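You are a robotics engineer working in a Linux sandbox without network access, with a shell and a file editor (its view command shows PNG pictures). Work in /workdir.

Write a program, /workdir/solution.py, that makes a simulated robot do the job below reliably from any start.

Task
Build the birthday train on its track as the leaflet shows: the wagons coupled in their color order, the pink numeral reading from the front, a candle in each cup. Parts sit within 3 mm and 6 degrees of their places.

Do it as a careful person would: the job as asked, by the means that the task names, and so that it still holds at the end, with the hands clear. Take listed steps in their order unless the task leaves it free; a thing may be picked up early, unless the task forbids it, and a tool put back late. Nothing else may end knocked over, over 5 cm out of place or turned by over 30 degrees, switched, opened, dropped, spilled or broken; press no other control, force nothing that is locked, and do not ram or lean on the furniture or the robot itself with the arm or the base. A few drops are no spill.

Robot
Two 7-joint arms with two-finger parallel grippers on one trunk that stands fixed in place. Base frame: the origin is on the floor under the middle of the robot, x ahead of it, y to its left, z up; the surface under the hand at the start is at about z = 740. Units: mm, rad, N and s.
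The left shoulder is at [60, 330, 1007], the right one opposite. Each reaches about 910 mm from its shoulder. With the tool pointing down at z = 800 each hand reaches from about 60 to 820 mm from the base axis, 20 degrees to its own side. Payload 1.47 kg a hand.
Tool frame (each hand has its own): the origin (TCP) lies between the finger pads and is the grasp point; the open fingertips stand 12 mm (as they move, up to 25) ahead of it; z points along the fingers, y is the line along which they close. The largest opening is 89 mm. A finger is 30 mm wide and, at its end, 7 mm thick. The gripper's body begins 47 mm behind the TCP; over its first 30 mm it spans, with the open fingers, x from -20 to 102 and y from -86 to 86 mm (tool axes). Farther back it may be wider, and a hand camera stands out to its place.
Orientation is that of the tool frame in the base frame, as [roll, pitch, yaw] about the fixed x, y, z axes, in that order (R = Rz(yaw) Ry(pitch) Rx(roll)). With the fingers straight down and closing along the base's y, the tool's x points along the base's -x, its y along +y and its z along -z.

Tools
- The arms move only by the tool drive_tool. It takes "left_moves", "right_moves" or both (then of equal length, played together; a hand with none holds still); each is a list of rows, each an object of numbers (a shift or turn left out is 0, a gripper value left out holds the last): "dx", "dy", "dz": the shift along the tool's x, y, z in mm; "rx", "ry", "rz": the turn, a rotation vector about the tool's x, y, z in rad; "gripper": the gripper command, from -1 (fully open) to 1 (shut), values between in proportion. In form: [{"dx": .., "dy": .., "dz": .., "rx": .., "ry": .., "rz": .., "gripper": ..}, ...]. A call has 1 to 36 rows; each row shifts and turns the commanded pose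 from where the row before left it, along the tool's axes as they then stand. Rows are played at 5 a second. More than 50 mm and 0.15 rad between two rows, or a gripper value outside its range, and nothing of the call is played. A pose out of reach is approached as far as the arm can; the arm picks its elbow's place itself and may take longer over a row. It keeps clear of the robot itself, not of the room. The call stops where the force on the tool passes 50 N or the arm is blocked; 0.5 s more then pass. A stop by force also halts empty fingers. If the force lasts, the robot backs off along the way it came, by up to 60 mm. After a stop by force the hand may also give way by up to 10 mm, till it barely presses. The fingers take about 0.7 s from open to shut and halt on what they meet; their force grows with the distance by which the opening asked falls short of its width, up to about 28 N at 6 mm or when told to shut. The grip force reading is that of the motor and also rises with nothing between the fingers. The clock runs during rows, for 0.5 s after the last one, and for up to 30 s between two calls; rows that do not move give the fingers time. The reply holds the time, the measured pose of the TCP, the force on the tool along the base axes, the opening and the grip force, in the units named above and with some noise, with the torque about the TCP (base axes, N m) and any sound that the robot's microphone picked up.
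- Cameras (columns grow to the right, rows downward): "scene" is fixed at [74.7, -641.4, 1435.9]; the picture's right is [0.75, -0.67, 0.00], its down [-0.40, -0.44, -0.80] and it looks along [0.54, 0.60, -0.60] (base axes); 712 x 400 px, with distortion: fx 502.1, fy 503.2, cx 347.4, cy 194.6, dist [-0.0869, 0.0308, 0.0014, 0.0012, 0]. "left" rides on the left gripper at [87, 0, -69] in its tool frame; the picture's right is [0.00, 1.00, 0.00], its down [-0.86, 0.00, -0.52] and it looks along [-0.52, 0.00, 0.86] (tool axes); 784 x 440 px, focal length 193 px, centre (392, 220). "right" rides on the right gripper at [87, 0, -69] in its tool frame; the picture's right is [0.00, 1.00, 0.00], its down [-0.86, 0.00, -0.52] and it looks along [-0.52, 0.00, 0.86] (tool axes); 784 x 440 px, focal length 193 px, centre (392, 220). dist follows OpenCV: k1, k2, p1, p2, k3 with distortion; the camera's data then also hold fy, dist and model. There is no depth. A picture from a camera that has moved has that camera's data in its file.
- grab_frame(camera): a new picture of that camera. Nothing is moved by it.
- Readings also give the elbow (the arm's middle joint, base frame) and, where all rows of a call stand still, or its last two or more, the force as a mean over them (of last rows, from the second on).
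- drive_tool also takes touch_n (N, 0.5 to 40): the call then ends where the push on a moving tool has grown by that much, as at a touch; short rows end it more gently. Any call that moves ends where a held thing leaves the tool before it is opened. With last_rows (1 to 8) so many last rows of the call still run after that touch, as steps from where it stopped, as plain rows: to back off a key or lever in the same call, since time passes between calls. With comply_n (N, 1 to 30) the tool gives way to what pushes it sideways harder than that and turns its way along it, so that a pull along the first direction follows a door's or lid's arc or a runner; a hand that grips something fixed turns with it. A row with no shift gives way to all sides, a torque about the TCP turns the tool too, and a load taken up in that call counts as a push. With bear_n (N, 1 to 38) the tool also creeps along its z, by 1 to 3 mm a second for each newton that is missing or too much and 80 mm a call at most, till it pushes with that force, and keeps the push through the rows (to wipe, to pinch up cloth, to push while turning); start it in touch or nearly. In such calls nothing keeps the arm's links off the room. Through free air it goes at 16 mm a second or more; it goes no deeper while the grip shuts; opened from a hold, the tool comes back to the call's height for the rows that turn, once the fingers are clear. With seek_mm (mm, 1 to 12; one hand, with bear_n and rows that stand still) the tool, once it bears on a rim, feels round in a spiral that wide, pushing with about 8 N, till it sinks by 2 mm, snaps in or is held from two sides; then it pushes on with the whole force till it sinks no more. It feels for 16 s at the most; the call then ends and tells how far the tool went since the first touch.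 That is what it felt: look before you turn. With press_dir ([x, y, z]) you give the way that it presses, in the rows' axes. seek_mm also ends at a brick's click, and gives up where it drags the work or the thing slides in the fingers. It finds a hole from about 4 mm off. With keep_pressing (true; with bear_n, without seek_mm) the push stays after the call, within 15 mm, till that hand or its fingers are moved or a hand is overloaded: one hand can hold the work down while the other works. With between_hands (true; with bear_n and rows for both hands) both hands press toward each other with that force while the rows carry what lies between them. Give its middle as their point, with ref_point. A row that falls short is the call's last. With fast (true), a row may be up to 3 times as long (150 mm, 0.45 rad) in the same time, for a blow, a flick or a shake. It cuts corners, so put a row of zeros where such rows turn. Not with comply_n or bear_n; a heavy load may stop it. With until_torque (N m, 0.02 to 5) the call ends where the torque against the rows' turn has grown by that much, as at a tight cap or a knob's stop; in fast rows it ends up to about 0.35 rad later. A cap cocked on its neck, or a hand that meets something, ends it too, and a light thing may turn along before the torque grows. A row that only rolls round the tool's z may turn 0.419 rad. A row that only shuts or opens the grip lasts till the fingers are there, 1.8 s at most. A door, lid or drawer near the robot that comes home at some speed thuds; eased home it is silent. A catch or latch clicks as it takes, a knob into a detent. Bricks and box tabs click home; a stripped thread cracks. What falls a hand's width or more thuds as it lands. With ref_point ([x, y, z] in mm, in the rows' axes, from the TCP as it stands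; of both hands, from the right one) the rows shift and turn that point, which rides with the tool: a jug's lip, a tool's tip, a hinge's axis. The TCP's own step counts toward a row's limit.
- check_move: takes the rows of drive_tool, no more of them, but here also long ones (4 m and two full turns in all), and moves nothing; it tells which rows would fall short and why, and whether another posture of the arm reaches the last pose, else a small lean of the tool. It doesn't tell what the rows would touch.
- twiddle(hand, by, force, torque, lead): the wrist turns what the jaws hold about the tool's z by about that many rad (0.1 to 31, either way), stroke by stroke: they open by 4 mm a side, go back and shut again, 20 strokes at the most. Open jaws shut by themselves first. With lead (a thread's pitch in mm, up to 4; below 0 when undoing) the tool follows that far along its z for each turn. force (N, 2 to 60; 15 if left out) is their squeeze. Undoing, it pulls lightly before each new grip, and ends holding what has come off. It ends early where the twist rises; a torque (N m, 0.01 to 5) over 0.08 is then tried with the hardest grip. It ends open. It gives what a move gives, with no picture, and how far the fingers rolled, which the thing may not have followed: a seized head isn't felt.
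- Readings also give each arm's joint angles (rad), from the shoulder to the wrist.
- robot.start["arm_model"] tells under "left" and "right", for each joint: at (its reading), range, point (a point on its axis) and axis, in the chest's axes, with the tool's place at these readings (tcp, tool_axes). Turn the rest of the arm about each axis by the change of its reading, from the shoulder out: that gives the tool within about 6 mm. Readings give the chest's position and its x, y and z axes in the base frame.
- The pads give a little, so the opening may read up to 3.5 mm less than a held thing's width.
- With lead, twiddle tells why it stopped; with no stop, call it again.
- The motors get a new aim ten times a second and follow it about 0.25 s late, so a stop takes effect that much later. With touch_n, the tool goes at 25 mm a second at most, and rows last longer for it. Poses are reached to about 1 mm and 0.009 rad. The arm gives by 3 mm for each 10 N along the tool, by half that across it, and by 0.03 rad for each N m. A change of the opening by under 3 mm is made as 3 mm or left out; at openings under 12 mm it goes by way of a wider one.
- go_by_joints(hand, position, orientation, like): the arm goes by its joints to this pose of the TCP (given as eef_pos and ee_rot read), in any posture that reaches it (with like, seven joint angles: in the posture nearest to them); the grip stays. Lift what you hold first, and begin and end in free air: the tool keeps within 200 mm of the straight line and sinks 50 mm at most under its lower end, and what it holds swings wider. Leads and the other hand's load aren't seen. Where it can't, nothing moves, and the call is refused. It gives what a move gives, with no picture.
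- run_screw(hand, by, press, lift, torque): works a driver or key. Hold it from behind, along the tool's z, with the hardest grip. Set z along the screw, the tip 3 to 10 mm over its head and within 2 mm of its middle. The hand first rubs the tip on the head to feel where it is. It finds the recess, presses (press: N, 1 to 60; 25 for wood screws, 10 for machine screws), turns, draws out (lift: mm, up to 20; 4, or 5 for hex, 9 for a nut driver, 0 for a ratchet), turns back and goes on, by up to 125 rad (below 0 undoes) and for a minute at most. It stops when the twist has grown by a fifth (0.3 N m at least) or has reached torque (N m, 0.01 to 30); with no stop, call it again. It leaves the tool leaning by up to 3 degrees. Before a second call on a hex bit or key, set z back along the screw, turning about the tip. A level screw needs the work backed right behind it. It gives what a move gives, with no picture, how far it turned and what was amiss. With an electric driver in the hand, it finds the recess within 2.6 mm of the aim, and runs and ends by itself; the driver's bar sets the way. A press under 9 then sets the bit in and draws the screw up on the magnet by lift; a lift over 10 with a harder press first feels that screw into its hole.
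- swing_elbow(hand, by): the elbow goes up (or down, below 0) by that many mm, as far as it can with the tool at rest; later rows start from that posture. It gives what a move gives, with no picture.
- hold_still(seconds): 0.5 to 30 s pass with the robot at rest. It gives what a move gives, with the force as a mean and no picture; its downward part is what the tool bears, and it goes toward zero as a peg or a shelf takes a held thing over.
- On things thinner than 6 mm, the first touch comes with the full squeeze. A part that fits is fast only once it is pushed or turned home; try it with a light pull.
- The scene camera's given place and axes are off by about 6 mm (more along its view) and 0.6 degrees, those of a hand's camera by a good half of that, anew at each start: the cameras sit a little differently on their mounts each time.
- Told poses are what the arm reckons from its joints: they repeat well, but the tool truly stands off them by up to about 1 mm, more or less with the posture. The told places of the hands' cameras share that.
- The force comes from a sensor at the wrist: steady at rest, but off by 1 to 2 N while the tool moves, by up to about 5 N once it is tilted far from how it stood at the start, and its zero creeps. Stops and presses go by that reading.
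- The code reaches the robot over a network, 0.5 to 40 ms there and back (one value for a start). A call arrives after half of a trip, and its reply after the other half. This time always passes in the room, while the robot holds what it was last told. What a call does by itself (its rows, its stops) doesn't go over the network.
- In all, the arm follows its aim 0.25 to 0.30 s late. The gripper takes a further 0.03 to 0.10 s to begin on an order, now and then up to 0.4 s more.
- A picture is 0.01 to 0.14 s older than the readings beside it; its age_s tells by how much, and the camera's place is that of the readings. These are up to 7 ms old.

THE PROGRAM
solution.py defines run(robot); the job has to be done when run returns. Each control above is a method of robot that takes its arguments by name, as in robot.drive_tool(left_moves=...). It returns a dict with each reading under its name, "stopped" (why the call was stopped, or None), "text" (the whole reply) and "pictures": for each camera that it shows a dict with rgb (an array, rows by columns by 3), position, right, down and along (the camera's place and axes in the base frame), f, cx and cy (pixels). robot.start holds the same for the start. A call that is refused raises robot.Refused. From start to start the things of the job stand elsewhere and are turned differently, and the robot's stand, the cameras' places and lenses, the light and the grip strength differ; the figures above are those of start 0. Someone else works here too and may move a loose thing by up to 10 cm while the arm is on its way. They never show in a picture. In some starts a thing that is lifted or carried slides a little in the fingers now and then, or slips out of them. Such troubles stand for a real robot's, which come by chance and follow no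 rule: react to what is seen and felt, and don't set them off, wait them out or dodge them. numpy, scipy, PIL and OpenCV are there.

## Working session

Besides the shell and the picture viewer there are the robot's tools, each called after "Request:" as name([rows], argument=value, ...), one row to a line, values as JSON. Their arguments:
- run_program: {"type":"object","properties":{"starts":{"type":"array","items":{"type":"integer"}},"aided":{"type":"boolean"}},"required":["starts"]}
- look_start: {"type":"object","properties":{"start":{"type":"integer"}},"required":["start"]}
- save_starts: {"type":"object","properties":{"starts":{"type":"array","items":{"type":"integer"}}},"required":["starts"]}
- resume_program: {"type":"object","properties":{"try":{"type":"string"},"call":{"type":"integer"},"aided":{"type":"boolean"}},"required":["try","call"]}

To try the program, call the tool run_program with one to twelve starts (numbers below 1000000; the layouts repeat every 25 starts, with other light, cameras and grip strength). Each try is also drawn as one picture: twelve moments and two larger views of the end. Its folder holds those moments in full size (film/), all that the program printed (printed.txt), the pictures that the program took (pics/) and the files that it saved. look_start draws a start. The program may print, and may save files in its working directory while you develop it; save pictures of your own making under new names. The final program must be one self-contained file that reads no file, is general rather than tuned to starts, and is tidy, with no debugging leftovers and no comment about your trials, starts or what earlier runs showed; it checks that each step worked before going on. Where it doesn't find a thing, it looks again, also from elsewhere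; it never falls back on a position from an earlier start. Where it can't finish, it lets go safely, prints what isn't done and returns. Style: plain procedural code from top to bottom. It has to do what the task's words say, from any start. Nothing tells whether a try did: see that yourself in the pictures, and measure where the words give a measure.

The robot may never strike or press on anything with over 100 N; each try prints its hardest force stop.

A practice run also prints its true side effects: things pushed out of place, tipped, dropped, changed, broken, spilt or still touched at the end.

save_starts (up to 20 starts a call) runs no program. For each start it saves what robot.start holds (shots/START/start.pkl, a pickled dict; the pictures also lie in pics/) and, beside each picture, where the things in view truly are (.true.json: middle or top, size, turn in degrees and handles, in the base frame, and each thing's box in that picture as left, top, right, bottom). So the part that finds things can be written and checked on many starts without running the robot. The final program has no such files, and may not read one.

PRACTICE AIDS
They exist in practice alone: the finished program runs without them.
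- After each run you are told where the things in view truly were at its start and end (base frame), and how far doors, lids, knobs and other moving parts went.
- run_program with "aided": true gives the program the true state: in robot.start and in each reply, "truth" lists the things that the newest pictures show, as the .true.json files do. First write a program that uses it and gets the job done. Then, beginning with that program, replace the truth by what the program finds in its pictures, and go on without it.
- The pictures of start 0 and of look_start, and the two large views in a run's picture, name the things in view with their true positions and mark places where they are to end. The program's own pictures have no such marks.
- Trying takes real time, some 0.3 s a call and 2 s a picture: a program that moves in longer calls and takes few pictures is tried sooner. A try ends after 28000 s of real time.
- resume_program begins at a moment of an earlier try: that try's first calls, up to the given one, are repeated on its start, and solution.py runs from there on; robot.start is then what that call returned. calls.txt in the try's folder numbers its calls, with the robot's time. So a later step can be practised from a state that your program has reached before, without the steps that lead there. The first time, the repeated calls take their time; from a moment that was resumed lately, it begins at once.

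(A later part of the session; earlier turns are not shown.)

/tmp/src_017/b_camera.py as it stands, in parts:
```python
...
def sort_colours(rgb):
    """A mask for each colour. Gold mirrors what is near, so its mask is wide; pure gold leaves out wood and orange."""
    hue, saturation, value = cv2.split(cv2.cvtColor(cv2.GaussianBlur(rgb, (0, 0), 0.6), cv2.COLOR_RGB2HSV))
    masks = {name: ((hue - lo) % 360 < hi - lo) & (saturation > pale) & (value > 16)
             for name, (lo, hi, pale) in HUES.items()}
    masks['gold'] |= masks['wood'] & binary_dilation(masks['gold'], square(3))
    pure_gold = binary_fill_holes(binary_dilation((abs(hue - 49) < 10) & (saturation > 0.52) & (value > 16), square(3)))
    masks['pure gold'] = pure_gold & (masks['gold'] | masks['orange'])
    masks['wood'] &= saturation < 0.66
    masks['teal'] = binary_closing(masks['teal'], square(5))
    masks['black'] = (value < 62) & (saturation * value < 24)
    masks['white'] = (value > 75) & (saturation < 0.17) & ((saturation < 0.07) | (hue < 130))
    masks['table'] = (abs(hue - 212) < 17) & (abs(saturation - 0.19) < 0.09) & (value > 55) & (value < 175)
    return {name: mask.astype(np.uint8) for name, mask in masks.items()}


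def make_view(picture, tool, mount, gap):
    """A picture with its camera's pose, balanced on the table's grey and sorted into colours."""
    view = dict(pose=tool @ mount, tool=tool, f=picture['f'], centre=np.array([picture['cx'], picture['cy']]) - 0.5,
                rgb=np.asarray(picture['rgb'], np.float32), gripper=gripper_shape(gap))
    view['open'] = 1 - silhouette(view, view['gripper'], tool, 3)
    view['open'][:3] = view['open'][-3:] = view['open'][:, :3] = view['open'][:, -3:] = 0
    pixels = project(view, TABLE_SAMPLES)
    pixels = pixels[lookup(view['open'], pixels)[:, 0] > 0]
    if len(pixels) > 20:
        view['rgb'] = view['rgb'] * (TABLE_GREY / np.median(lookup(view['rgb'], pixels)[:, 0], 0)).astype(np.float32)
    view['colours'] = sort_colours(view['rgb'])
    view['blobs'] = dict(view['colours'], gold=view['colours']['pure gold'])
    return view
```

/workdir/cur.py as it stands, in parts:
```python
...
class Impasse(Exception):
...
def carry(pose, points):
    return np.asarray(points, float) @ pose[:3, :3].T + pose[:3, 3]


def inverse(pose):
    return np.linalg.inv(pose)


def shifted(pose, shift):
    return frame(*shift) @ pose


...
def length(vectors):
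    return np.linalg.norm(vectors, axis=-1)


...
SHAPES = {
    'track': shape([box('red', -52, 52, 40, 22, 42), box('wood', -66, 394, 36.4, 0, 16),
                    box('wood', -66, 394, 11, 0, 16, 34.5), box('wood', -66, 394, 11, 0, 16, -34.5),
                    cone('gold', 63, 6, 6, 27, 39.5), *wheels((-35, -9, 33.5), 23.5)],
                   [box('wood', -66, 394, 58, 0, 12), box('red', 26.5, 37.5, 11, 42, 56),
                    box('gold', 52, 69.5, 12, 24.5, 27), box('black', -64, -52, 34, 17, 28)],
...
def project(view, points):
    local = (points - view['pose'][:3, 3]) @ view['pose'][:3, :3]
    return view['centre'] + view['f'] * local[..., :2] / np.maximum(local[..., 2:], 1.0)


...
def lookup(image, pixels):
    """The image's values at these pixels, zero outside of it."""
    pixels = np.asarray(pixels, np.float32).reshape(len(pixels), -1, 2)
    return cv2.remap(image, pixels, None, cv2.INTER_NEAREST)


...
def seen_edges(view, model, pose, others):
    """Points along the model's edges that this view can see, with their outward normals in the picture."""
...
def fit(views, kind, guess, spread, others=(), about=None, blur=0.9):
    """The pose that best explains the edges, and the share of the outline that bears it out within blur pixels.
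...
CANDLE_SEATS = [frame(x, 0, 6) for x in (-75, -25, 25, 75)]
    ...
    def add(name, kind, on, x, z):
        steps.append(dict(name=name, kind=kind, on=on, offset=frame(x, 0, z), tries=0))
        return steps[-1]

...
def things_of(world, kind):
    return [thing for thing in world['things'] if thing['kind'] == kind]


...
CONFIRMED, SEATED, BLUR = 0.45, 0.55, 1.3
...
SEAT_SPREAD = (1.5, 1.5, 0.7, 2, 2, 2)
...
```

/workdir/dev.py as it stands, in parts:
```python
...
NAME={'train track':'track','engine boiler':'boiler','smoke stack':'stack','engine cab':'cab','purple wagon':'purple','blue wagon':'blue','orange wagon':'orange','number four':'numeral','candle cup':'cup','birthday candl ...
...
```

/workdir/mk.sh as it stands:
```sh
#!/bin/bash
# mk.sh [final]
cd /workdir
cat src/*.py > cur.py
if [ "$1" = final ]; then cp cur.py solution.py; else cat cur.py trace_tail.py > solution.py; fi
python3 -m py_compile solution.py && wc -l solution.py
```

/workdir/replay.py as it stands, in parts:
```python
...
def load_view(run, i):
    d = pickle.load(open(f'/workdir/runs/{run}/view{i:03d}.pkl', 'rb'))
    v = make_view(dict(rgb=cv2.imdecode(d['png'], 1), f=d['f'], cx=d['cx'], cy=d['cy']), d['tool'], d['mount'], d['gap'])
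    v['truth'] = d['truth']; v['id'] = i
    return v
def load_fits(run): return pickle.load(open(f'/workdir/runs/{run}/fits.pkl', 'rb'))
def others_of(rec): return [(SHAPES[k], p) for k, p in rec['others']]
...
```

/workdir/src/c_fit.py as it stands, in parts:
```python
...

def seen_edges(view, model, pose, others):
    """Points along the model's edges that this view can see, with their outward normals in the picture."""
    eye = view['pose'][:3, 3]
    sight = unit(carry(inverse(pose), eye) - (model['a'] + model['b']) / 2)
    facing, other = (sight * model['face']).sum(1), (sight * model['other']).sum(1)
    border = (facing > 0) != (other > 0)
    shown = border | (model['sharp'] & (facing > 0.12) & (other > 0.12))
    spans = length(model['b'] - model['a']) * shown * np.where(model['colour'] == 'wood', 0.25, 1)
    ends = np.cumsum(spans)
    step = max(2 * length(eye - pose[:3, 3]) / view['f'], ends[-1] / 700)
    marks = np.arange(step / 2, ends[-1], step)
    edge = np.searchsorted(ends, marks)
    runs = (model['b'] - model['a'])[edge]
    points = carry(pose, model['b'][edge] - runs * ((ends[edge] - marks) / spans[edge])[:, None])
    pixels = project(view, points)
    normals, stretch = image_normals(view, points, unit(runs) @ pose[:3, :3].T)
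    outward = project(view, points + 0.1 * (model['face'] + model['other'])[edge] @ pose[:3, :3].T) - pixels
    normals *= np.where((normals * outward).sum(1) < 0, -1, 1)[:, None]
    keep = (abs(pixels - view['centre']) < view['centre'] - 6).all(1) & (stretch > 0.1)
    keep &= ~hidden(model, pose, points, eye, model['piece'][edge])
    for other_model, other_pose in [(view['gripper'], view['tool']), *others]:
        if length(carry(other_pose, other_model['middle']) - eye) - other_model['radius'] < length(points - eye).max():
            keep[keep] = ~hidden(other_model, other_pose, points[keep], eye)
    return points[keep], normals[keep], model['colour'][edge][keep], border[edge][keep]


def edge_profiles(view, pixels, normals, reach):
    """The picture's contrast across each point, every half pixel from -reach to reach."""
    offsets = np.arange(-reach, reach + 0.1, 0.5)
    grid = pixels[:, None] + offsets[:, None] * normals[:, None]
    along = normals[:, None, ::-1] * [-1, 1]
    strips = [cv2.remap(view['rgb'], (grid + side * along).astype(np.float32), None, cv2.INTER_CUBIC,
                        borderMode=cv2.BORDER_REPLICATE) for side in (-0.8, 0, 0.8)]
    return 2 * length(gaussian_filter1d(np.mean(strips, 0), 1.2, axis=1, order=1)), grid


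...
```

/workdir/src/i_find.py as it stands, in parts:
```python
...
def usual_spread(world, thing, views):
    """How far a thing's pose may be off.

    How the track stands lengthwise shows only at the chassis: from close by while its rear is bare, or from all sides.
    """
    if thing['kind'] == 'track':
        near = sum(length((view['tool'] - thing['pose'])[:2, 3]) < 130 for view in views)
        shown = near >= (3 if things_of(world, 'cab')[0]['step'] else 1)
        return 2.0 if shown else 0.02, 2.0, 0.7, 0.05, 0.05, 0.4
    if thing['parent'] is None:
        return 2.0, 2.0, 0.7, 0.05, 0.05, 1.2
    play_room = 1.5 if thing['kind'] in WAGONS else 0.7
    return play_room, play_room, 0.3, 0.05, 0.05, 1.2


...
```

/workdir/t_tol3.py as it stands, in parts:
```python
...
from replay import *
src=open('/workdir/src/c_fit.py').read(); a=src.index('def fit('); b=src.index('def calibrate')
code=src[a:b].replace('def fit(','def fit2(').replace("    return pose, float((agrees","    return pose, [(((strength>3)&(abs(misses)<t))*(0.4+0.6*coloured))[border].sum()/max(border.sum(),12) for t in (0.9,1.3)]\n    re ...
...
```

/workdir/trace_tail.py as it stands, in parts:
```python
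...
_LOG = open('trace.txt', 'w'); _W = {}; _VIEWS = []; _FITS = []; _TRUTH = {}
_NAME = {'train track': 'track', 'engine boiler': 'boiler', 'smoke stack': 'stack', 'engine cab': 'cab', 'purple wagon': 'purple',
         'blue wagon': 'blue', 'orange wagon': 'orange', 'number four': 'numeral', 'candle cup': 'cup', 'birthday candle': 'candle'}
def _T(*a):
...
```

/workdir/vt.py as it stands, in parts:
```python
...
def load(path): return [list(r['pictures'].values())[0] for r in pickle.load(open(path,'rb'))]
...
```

View /workdir/view/lowq.png

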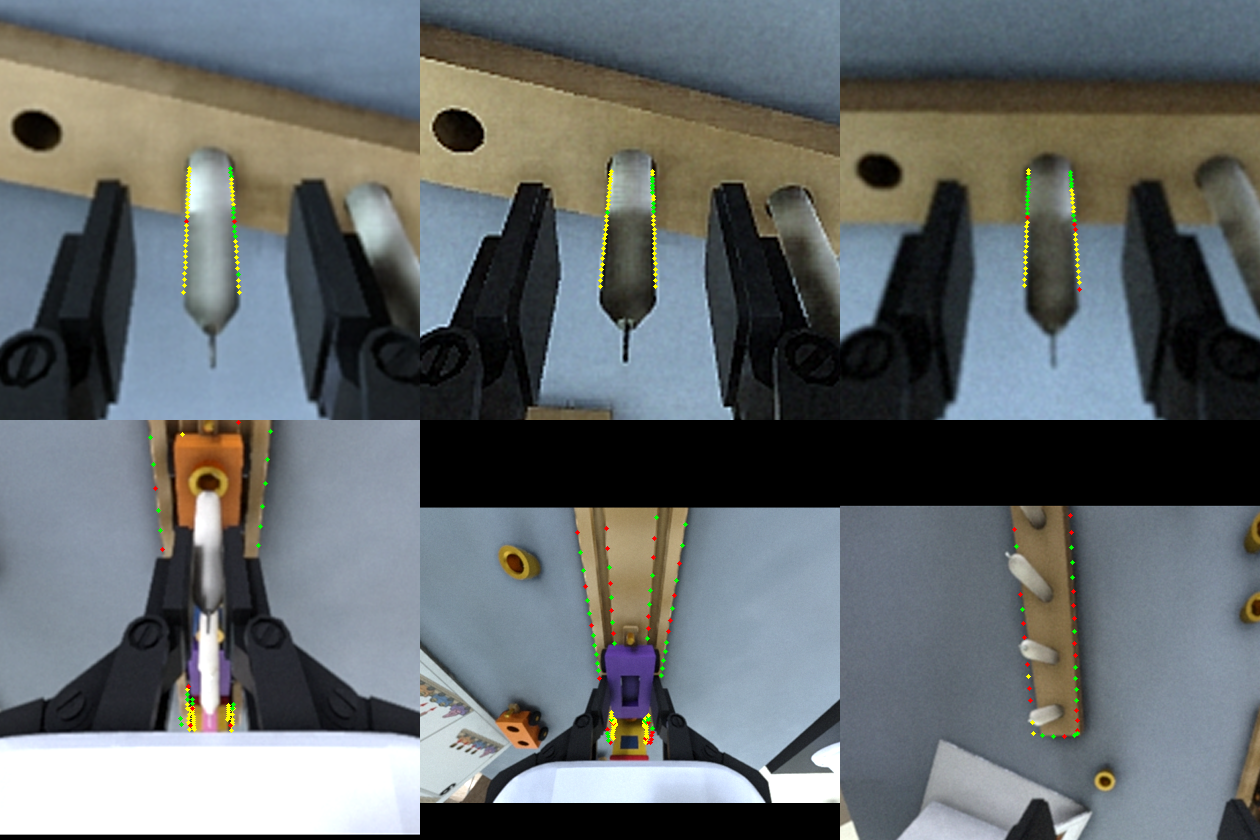

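```bash
cd /workdir && cat > t_white.py <<'EOF'
from replay import *
out=[]
runs=sorted(sum((glob.glob(f'/workdir/runs/{n}_start*') for n in '018,019,022,025'.split(',')),[]))[int(sys.argv[1])::2]
for run in runs:
    run=run.split('/')[-1]; F=load_fits(run); seen=set()
    for n,f in enumerate(F):
        if 'guess' not in f or f['kind']!='candle' or f['about'] is None or len(f['views'])>1 or f['views'][0] in seen or f['result'][1]<0.42: continue
        seen.add(f['views'][0]); v=load_view(run,f['views'][0]); p=f['result'][0]
        hsv=cv2.cvtColor(cv2.GaussianBlur(v['rgb'],(0,0),0.6),cv2.COLOR_RGB2HSV)
        def sample(v,hsv,p,oth):
            pts,nor,col,b=seen_edges(v,SHAPES['candle'],p,oth)
            if b.sum()<8: return None
            return lookup(hsv,project(v,pts[b])[:,None]-np.array([2.5,2,1.5])[:,None]*nor[b][:,None])
        where='rack' if f['spread'][0]==0.05 else 'held' if f['spread'][1]==0.3 else 'train'
        out.append((run,n,where,sample(v,hsv,p,others_of(f))))
        if where!='held':
            for d in (-1,1): out.append((run,n,'no '+where,sample(v,hsv,shifted(p,d*17*v['tool'][:3,1]),others_of(f))))
pickle.dump([o for o in out if o[3] is not None],open(f'/tmp/white{sys.argv[1]}.pkl','wb'))
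EOF
export OMP_NUM_THREADS=1; (python3 t_white.py 0 > /tmp/t0.log 2>&1 &); python3 t_white.py 1; sleep 15; cat /tmp/t0.log; cat > /tmp/w.py <<'EOF'
import pickle,numpy as np,collections
D=pickle.load(open('/tmp/white0.pkl','rb'))+pickle.load(open('/tmp/white1.pkl','rb'))
for V,S,G,H in ((75,.17,.07,130),(45,.17,.07,130),(45,.24,.07,130),(45,.24,.10,130),(45,.24,.10,185),(30,.28,.10,185),(45,.24,.12,190),(40,.24,.09,190)):
    R=collections.defaultdict(list)
    for run,n,w,x in D:
        h,s,v=x[...,0],x[...,1],x[...,2]
        R[w].append(((v>V)&(s<S)&((s<G)|(h<H))).max(1).mean())
    print(V,S,G,H,*[f"{w} low {np.sort(R[w])[[0,2,9]].round(2)}" for w in('rack','held','train')],*[f"{w} 50/90/99% {np.percentile(R[w],[50,90,99]).round(2)}" for w in('no rack','no train')])
EOF
python3 /tmp/w.py
```

```text
75 0.17 0.07 130 rack low [0.17 0.33 0.47] held low [0.79 0.79 0.87] train low [0.91 1.   1.  ] no rack 50/90/99% [0.03 0.09 0.2 ] no train 50/90/99% [0.   0.07 0.1 ]
45 0.17 0.07 130 rack low [0.2  0.49 0.77] held low [0.88 0.95 0.99] train low [0.91 1.   1.  ] no rack 50/90/99% [0.05 0.13 0.28] no train 50/90/99% [0.   0.07 0.11]
45 0.24 0.07 130 rack low [0.2  0.49 0.78] held low [0.88 0.95 0.99] train low [0.91 1.   1.  ] no rack 50/90/99% [0.07 0.18 0.38] no train 50/90/99% [0.   0.09 0.16]
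45 0.24 0.1 130 rack low [0.59 0.77 0.87] held low [0.88 0.95 1.  ] train low [1. 1. 1.] no rack 50/90/99% [0.07 0.2  0.42] no train 50/90/99% [0.   0.1  0.17]
45 0.24 0.1 185 rack low [0.59 0.77 0.87] held low [0.88 0.95 1.  ] train low [1. 1. 1.] no rack 50/90/99% [0.07 0.2  0.42] no train 50/90/99% [0.   0.1  0.17]
30 0.28 0.1 185 rack low [0.92 0.96 1.  ] held low [1. 1. 1.] train low [1. 1. 1.] no rack 50/90/99% [0.08 0.24 0.5 ] no train 50/90/99% [0.04 0.16 0.29]
45 0.24 0.12 190 rack low [0.59 0.77 0.87] held low [0.88 0.95 1.  ] train low [1. 1. 1.] no rack 50/90/99% [0.07 0.21 0.43] no train 50/90/99% [0.   0.12 0.23]
40 0.24 0.09 190 rack low [0.69 0.89 0.94] held low [0.89 0.96 1.  ] train low [1. 1. 1.] no rack 50/90/99% [0.07 0.2  0.43] no train 50/90/99% [0.   0.1  0.16]
```

```bash
cd /workdir && python3 - <<'EOF'
def sub(p,a,b):
    s=open(p).read(); assert s.count(a)==1,(p,a,s.count(a)); open(p,'w').write(s.replace(a,b))
sub('src/b_camera.py','''    """A mask for each colour. Gold mirrors what is near, so its mask is wide; pure gold leaves out wood and orange."""
''','''    """A mask for each colour. Gold mirrors what is near and white greys in shade, so they get a wide and a pure one."""
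''')
sub('src/b_camera.py','''    masks['white'] = (value > 75) & (saturation < 0.17) & ((saturation < 0.07) | (hue < 130))
''','''    masks['white'] = (value > 45) & (saturation < 0.24) & ((saturation < 0.1) | (hue < 130))
    masks['pure white'] = (value > 75) & (saturation < 0.17) & ((saturation < 0.07) | (hue < 130))
''')
sub('src/b_camera.py',"gold=view['colours']['pure gold'])","gold=view['colours']['pure gold'], white=view['colours']['pure white'])")
EOF
./mk.sh; awk 'length>120{print FILENAME": "FNR}' src/*.py
cat > t_low.py <<'EOF'
"""Re-fit every refresh of these runs with the present code; report the lowest qualities of things that truly were there."""
from replay import *
import collections
out=[]
runs=sorted(sum((glob.glob(f'/workdir/runs/{n}_start*') for n in sys.argv[1].split(',')),[]))[int(sys.argv[2])::2]
for run in runs:
    run=run.split('/')[-1]; F=load_fits(run); V={}
    def view(i):
        if i not in V: V[i]=load_view(run,i)
        return V[i]
    for n,f in enumerate(F):
        if 'guess' not in f or f['about'] is None or f['spread'][1] in(0.3,0.4) or f['result'][1]>0.75: continue
        k=f['kind']; vs=[view(i) for i in f['views']]
        p,q=fit(vs,k,f['guess'],f['spread'],others_of(f),f['about'],BLUR)
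        ts=[t for t in vs[-1]['truth'] or [] if NAME.get(t['name'])==k]
        m=carry(p,{'track':(165,0,28),'boiler':(-2.5,0,26.5)}.get(k,SHAPES[k]['middle']))
        err=min([length(m-t['centre']) for t in ts]+[99]) if k!='rack' else 0
        out.append((run,n,k,err,q,tuple(f['spread'])==SEAT_SPREAD))
pickle.dump(out,open(f'/tmp/low{sys.argv[2]}.pkl','wb'))
EOF
export OMP_NUM_THREADS=1; (python3 t_low.py 019,022,025 0 > /tmp/t0.log 2>&1 &); python3 t_low.py 019,022,025 1; sleep 25; cat /tmp/t0.log; python3 - <<'EOF'
import pickle,numpy as np
D=pickle.load(open('/tmp/low0.pkl','rb'))+pickle.load(open('/tmp/low1.pkl','rb'))
print(len(D))
for d in sorted(D,key=lambda d:d[4])[:34]: print(d[0],d[1],d[2],'err %.1f q %.2f'%d[3:5],'seat'*d[5])
EOF
```

```text
1854 solution.py
1726
025_start87 37 cab err 74.4 q 0.00 
025_start98 25 cab err 82.7 q 0.02 
025_start80 10 boiler err 94.4 q 0.02 
025_start92 72 blue err 98.4 q 0.07 
022_start56 36 cab err 83.8 q 0.11 
022_start58 178 cup err 54.4 q 0.12 
022_start58 119 cup err 22.2 q 0.21 
019_start30 167 cup err 78.4 q 0.21 
022_start63 10 boiler err 78.8 q 0.22 
025_start75 152 cup err 82.4 q 0.22 
025_start89 69 blue err 91.0 q 0.23 
022_start66 57 purple err 9.8 q 0.40 
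022_start58 120 rack err 0.0 q 0.54 
022_start59 63 track err 0.5 q 0.56 
025_start77 255 track err 0.9 q 0.57 
022_start57 255 track err 2.1 q 0.58 
025_start76 268 cup err 0.8 q 0.58 
022_start56 362 cup err 1.4 q 0.58 
019_start22 208 cup err 1.4 q 0.59 
022_start56 359 cup err 1.4 q 0.60 
022_start57 245 track err 2.2 q 0.61 
022_start57 261 track err 2.0 q 0.61 
025_start56 261 track err 1.4 q 0.61 
022_start56 442 cup err 0.7 q 0.61 
022_start56 406 track err 1.7 q 0.61 
025_start87 70 boiler err 1.6 q 0.62 
025_start76 250 track err 1.4 q 0.62 
025_start56 267 track err 1.4 q 0.62 
025_start87 64 track err 1.5 q 0.62 
019_start27 219 cup err 1.0 q 0.63 
022_start59 59 track err 0.3 q 0.63 
022_start63 207 track err 0.6 q 0.63 
019_start22 234 track err 1.5 q 0.63 
022_start56 430 cup err 0.8 q 0.63 seat
```

```bash
cd /workdir && cat > t_end2.py <<'EOF'
from replay import *
src=open('/workdir/src/c_fit.py').read(); a=src.index('def seen_edges('); b=src.index('def edge_profiles')
old=cur.seen_edges
exec(src[a:b].replace("np.where(model['colour'] == 'wood', 0.25, 1)","np.where(length(model['b'] - model['a']) > 150, 0.25, 1)"),cur.__dict__); new=cur.seen_edges
out=[]
for run in sorted(sum((glob.glob(f'runs/{n}_start*') for n in ('019','022','025')),[]))[int(sys.argv[1])::2]:
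    run=run.split('/')[1]; F=[f for f in load_fits(run) if 'guess' in f]
    done=set()
    for i,fo in enumerate(F):
        if fo['kind']!='orange' or len(fo['views'])!=3 or tuple(fo['spread'])!=SEAT_SPREAD or fo['about'] is None: continue
        ft=F[i-1]; assert ft['kind']=='track'
        fb=[f for f in F[:i] if f['kind']=='blue'][-1]
        V=[load_view(run,j) for j in fo['views']]; T={t['name']:t for t in V[-1]['truth']}
        tr=ft['result'][0]; ax=tr[:2,0]
        true=[np.mean([(np.array(T[k]['centre'][:2])-T['train track']['centre'][:2])@ax-n]) for k,n in(('orange wagon',152.8),('blue wagon',50.8))]
        res=[tr]
        for fn in (old,new):
            cur.seen_edges=fn; res.append(fit(V,'track',tr,(2,2,0.7,.05,.05,.4),others_of(ft),tr)[0])
        cur.seen_edges=old
        e=[[(inverse(x)@f['result'][0])[0,3]-n-t for x in res] for f,n,t in((fo,318,true[0]),(fb,216,true[1]))]
        out.append((run,true,e))
pickle.dump(out,open(f'/tmp/end{sys.argv[1]}.pkl','wb'))
EOF
export OMP_NUM_THREADS=1; (python3 t_end2.py 0 > /tmp/t0.log 2>&1 &); python3 t_end2.py 1; sleep 8; cat /tmp/t0.log; python3 - <<'EOF'
import pickle,numpy as np
D=pickle.load(open('/tmp/end0.pkl','rb'))+pickle.load(open('/tmp/end1.pkl','rb'))
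E=np.array([d[2] for d in D]); E=np.concatenate([E,(E[:,:,:1]+E[:,:,2:])/2],2)
print(len(D),'cols: frozen, free, free dense, mean(frozen,dense)')
for i,k in enumerate(('orange','blue')): print(k,'mean',E[:,i].mean(0).round(2),'sd',E[:,i].std(0).round(2),'max',abs(E[:,i]).max(0).round(1))
for d in sorted(D,key=lambda d:-abs(d[2][0][0]))[:6]: print(d[0],np.round(d[1],1),np.round(d[2],1).tolist())
EOF
```

```text
47 cols: frozen, free, free dense, mean(frozen,dense)
orange mean [-0.64 -0.35 -0.14 -0.39] sd [0.71 1.11 0.63 0.53] max [2.  2.4 1.6 1.5]
blue mean [-0.46 -0.17  0.04 -0.21] sd [0.94 0.69 0.9  0.83] max [2.3 1.6 1.9 1.9]
025_start89 [ 0.2 -0.8] [[-2.0, -1.2, -1.0], [-0.9, -0.1, 0.1]]
025_start89 [2.2 1.2] [[-1.8, -1.0, -0.8], [-1.2, -0.4, -0.2]]
025_start95 [1.2 0.2] [[-1.8, 1.0, -0.4], [-1.6, 1.2, -0.2]]
025_start75 [0.2 0.2] [[-1.7, -1.7, 0.6], [-1.0, -1.0, 1.3]]
025_start80 [1.2 0.2] [[-1.5, -0.4, -0.3], [-1.5, -0.4, -0.2]]
022_start71 [1.3 1.2] [[-1.5, -0.5, -0.5], [-1.3, -0.3, -0.3]]
```

```bash
cd /workdir && cat > t_end3.py <<'EOF'
from replay import *
import collections
src=open('/workdir/src/c_fit.py').read(); a=src.index('def seen_edges('); b=src.index('def edge_profiles')
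old=cur.seen_edges
exec(src[a:b].replace("np.where(model['colour'] == 'wood', 0.25, 1)","np.where(length(model['b'] - model['a']) > 150, 0.25, 1)"),cur.__dict__); new=cur.seen_edges
out=[]
for run in sorted(sum((glob.glob(f'runs/{n}_start*') for n in ('019','022','025')),[]))[int(sys.argv[1])::2]:
    run=run.split('/')[1]; F=[f for f in load_fits(run) if 'guess' in f]; seen=set()
    for f in F:
        if f['about'] is None or f['kind'] not in('track','rack','boiler') or (f['kind'],*f['views']) in seen or f['spread'][0]<0.2 or f['result'][1]<0.45: continue
        seen.add((f['kind'],*f['views'])); k=f['kind']
        V=[load_view(run,j) for j in f['views']]; T=V[-1]['truth']
        if k=='rack':
            c=[t['centre'] for t in T if t['name']=='birthday candle' and abs(t['centre'][2]-781)<2]
            seats=np.array([(f['result'][0]@s)[:3,3] for s in CANDLE_SEATS])
            pairs=[(length((seats-x)[:,:2]).argmin(),x) for x in c if length((seats-x)[:,:2]).min()<5]
            if not pairs: continue
        else:
            t=[t for t in T if NAME.get(t['name'])==k]
            if not t: continue
        r=[]
        for fn in (old,new):
            cur.seen_edges=fn; p,q=fit(V,k,f['guess'],f['spread'],others_of(f),f['about'],BLUR)
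            e=np.mean([(p@CANDLE_SEATS[i])[:3,3]-x for i,x in pairs],0) if k=='rack' else carry(p,(164,0,28) if k=='track' else (-2.5,0,26.5))-t[0]['centre']
            r.append([*(e@p[:3,:3])[:2],q])
        out.append((k,len(V),r))
pickle.dump(out,open(f'/tmp/end{sys.argv[1]}.pkl','wb'))
EOF
export OMP_NUM_THREADS=1; (python3 t_end3.py 0 > /tmp/t0.log 2>&1 &); python3 t_end3.py 1; sleep 15; cat /tmp/t0.log; python3 - <<'EOF'
import pickle,numpy as np,collections
D=pickle.load(open('/tmp/end0.pkl','rb'))+pickle.load(open('/tmp/end1.pkl','rb'))
S=collections.defaultdict(list)
for k,n,r in D: S[k,min(n,3)].append(r)
for k in sorted(S):
    E=np.array(S[k])
    for i,nm in enumerate(('old','new')): print(k,len(E),nm,'mean',E[:,i].mean(0).round(2),'sd',E[:,i].std(0).round(2),'max',abs(E[:,i,:2]).max(0).round(1),'minq',E[:,i,2].min().round(2))
EOF
```

```text
('boiler', 1) 297 old mean [-0.16  0.03  0.87] sd [0.56 0.47 0.07] max [1.8 1.7] minq 0.62
('boiler', 1) 297 new mean [-0.16  0.03  0.88] sd [0.56 0.46 0.07] max [1.8 1.6] minq 0.58
('boiler', 2) 39 old mean [-0.22 -0.04  0.89] sd [0.55 0.39 0.04] max [2.5 0.7] minq 0.79
('boiler', 2) 39 new mean [-0.22 -0.04  0.89] sd [0.54 0.39 0.04] max [2.4 0.7] minq 0.8
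('boiler', 3) 56 old mean [-0.21  0.17  0.83] sd [0.76 0.61 0.07] max [2.9 1.6] minq 0.66
('boiler', 3) 56 new mean [-0.21  0.17  0.84] sd [0.76 0.61 0.07] max [2.8 1.6] minq 0.66
('rack', 1) 288 old mean [ 0.03 -0.05  0.96] sd [0.79 0.68 0.04] max [2.3 1.7] minq 0.73
('rack', 1) 288 new mean [ 0.03 -0.01  0.97] sd [0.8  0.67 0.03] max [2.3 2. ] minq 0.8
('rack', 2) 144 old mean [ 0.04 -0.01  0.96] sd [0.78 0.68 0.03] max [2.2 2. ] minq 0.81
('rack', 2) 144 new mean [0.04 0.01 0.97] sd [0.78 0.66 0.02] max [2.2 2. ] minq 0.87
('rack', 3) 9 old mean [ 0.03 -0.11  0.91] sd [0.73 0.74 0.09] max [1.5 1.3] minq 0.67
('rack', 3) 9 new mean [-0.   -0.23  0.93] sd [0.74 0.72 0.07] max [1.6 1.3] minq 0.76
('track', 1) 184 old mean [-0.08  0.1   0.89] sd [0.59 0.47 0.04] max [2.5 1.2] minq 0.73
('track', 1) 184 new mean [0.04 0.1  0.89] sd [0.57 0.47 0.04] max [1.5 1.3] minq 0.73
('track', 3) 54 old mean [ 0.05 -0.03  0.86] sd [0.48 0.45 0.04] max [1.6 1.3] minq 0.73
('track', 3) 54 new mean [ 0.15 -0.02  0.85] sd [0.5  0.45 0.04] max [1.7 1.2] minq 0.74
```

```bash
cd /workdir && python3 - <<'EOF'
def sub(p,a,b):
    s=open(p).read()
    if b in s: print('already',p); return
    assert s.count(a)==1,(p,a,s.count(a)); open(p,'w').write(s.replace(a,b))
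sub('src/c_fit.py','''    spans = length(model['b'] - model['a']) * shown * np.where(model['colour'] == 'wood', 0.25, 1)
''','''    spans = length(model['b'] - model['a']) * shown
    spans[spans > 150] /= 4
''')
sub('src/i_find.py','''    How the track stands lengthwise shows only at the chassis: from close by while its rear is bare, or from all sides.
    """
    if thing['kind'] == 'track':
        near = sum(length((view['tool'] - thing['pose'])[:2, 3]) < 130 for view in views)
        shown = near >= (3 if things_of(world, 'cab')[0]['step'] else 1)
        return 2.0 if shown else 0.02, 2.0, 0.7, 0.05, 0.05, 0.4
''','''    How the track stands lengthwise shows only near its ends: from all sides, or in one view till the cab is on.
    """
    if thing['kind'] == 'track':
        ends = carry(thing['pose'], [(0, 0, 0), (330, 0, 0)])
        near = sum(length((ends - view['tool'][:3, 3])[:, :2]).min() < 130 for view in views)
        shown = near >= (3 if things_of(world, 'cab')[0]['step'] else 1)
        return 2.0 if shown else 0.02, 2.0, 0.7, 0.05, 0.05, 0.4
''')
EOF
./mk.sh; awk 'length>120{print FILENAME": "FNR}' src/*.py; cat src/k_task.py | sed -n 60,135p
```

```text
1856 solution.py
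        if world['held']:
            attempt(put_away, world)
    if world['held']:
        attempt(put_down_here, world)
    for hand in HANDS:
        if world['aim'][hand][2, 3] < TABLE + 150:
            attempt(move, world, hand, raised(world['aim'][hand], HOVER), 12)


def build(world):
    """Works on the first open step until none is left."""
    while open_steps(world):
        step = open_steps(world)[0]
        step['tries'] += 1
        if step['tries'] > 24:
            raise Impasse(f"too many setbacks with the {step['name']}")
        try:
            if world['train_in_doubt']:
                check_train(world)
            else:
                work_on(world, step)
        except Setback as setback:
            print(f"{step['name']}: {setback}")
            recover(world)


def finish(world):
    """Looks the train over and mends what is amiss, until all is in place."""
    wagons = [things_of(world, kind)[0] for kind in WAGONS[1:]]
    for limit in (1.8, 2.2, 2.5, 2.8):
        check_train(world)
        if open_steps(world):
            build(world)
        elif all(abs(stray(wagon)) < limit for wagon in wagons):
            return
        elif not attempt(true_up, world, wagons[-1]):
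            recover(world)
    raise Impasse('the train does not pass the last check')


def new_world(robot):
    chest = np.array(robot.start['chest position'])
    world = dict(robot=robot, state=robot.start, steps=leaflet(), held=None, banned=[], train_in_doubt=False,
                 things=[new_thing(kind) for kind in [*FIXTURES, *LOOSE] + ['candle'] * 4],
                 shoulder={hand: chest + robot.start['arm_model'][hand]['point'][1] for hand in HANDS},
                 mount=dict.fromkeys(HANDS, CAMERA_MOUNT), mount_quality=dict.fromkeys(HANDS, 0.0),
                 bare=np.zeros(MAP_SIZE, np.uint8), surroundings=np.zeros(MAP_SIZE, np.uint8))
    world['aim'] = {hand: tool_pose(world, hand) for hand in HANDS}
    return world


def begin(world):
    """Brings the arms into a known posture and finds the things."""
    for hand in [hand for hand in HANDS if not settle_posture(world, hand)]:
        park(world, hand)
    for stations in SURVEYS:
        if any(thing['pose'] is None for thing in world['things']):
            take_stock(world, stations)
    if things_of(world, 'track')[0]['pose'] is None:
        raise Impasse('the track is nowhere to be seen')


def stand_clear(world):
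    """Takes both hands well above the table."""
    park(world, 'left')
    attempt(travel, world, 'right', hand_pose(420, -80, TABLE + 300, 0, 30))


def run(robot):
    world = new_world(robot)
    try:
        begin(world)
        build(world)
        finish(world)
        print('The train is built.')
    except (Impasse, Setback, robot.Refused) as trouble:
```

```bash
cd /workdir && cat mk.sh && ls src runs | head -80 && wc -l src/* solution.py
```

```text
#!/bin/bash
# mk.sh [final]
cd /workdir
cat src/*.py > cur.py
if [ "$1" = final ]; then cp cur.py solution.py; else cat cur.py trace_tail.py > solution.py; fi
python3 -m py_compile solution.py && wc -l solution.py
runs:
002_start1
004_start0
005_start0
006_start0
007_start0
008_start0
009_start0
010_start1
010_start2
010_start3
010_start4
010_start6
010_start7
011_start15
011_start16
011_start19
012_start0
012_start11
012_start13
012_start15
012_start16
012_start19
012_start2
012_start22
012_start23
012_start5
012_start8
012_start9
013_start0
014_start0
015_start0
015_start1
015_start2
015_start3
015_start5
015_start6
015_start8
015_start9
016_start0
017_start1
017_start10
017_start12
017_start13
017_start14
017_start17
017_start19
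017_start23
017_start24
017_start3
018_start11
018_start15
018_start16
018_start18
018_start20
018_start21
018_start22
018_start3
018_start4
018_start6
018_start7
018_start9
019_start10
019_start11
019_start19
019_start22
019_start24
019_start25
019_start27
019_start3
019_start30
019_start33
019_start37
019_start39
020_start5
021_start52
022_start52
022_start54
022_start55
022_start56
   261 src/a_shapes.py
    85 src/b_camera.py
   160 src/c_fit.py
   151 src/d_search.py
   117 src/e_room.py
   168 src/f_motion.py
   167 src/g_plan.py
    78 src/h_steps.py
   214 src/i_find.py
   219 src/j_handle.py
   139 src/k_task.py
  1856 solution.py
  3615 total
```

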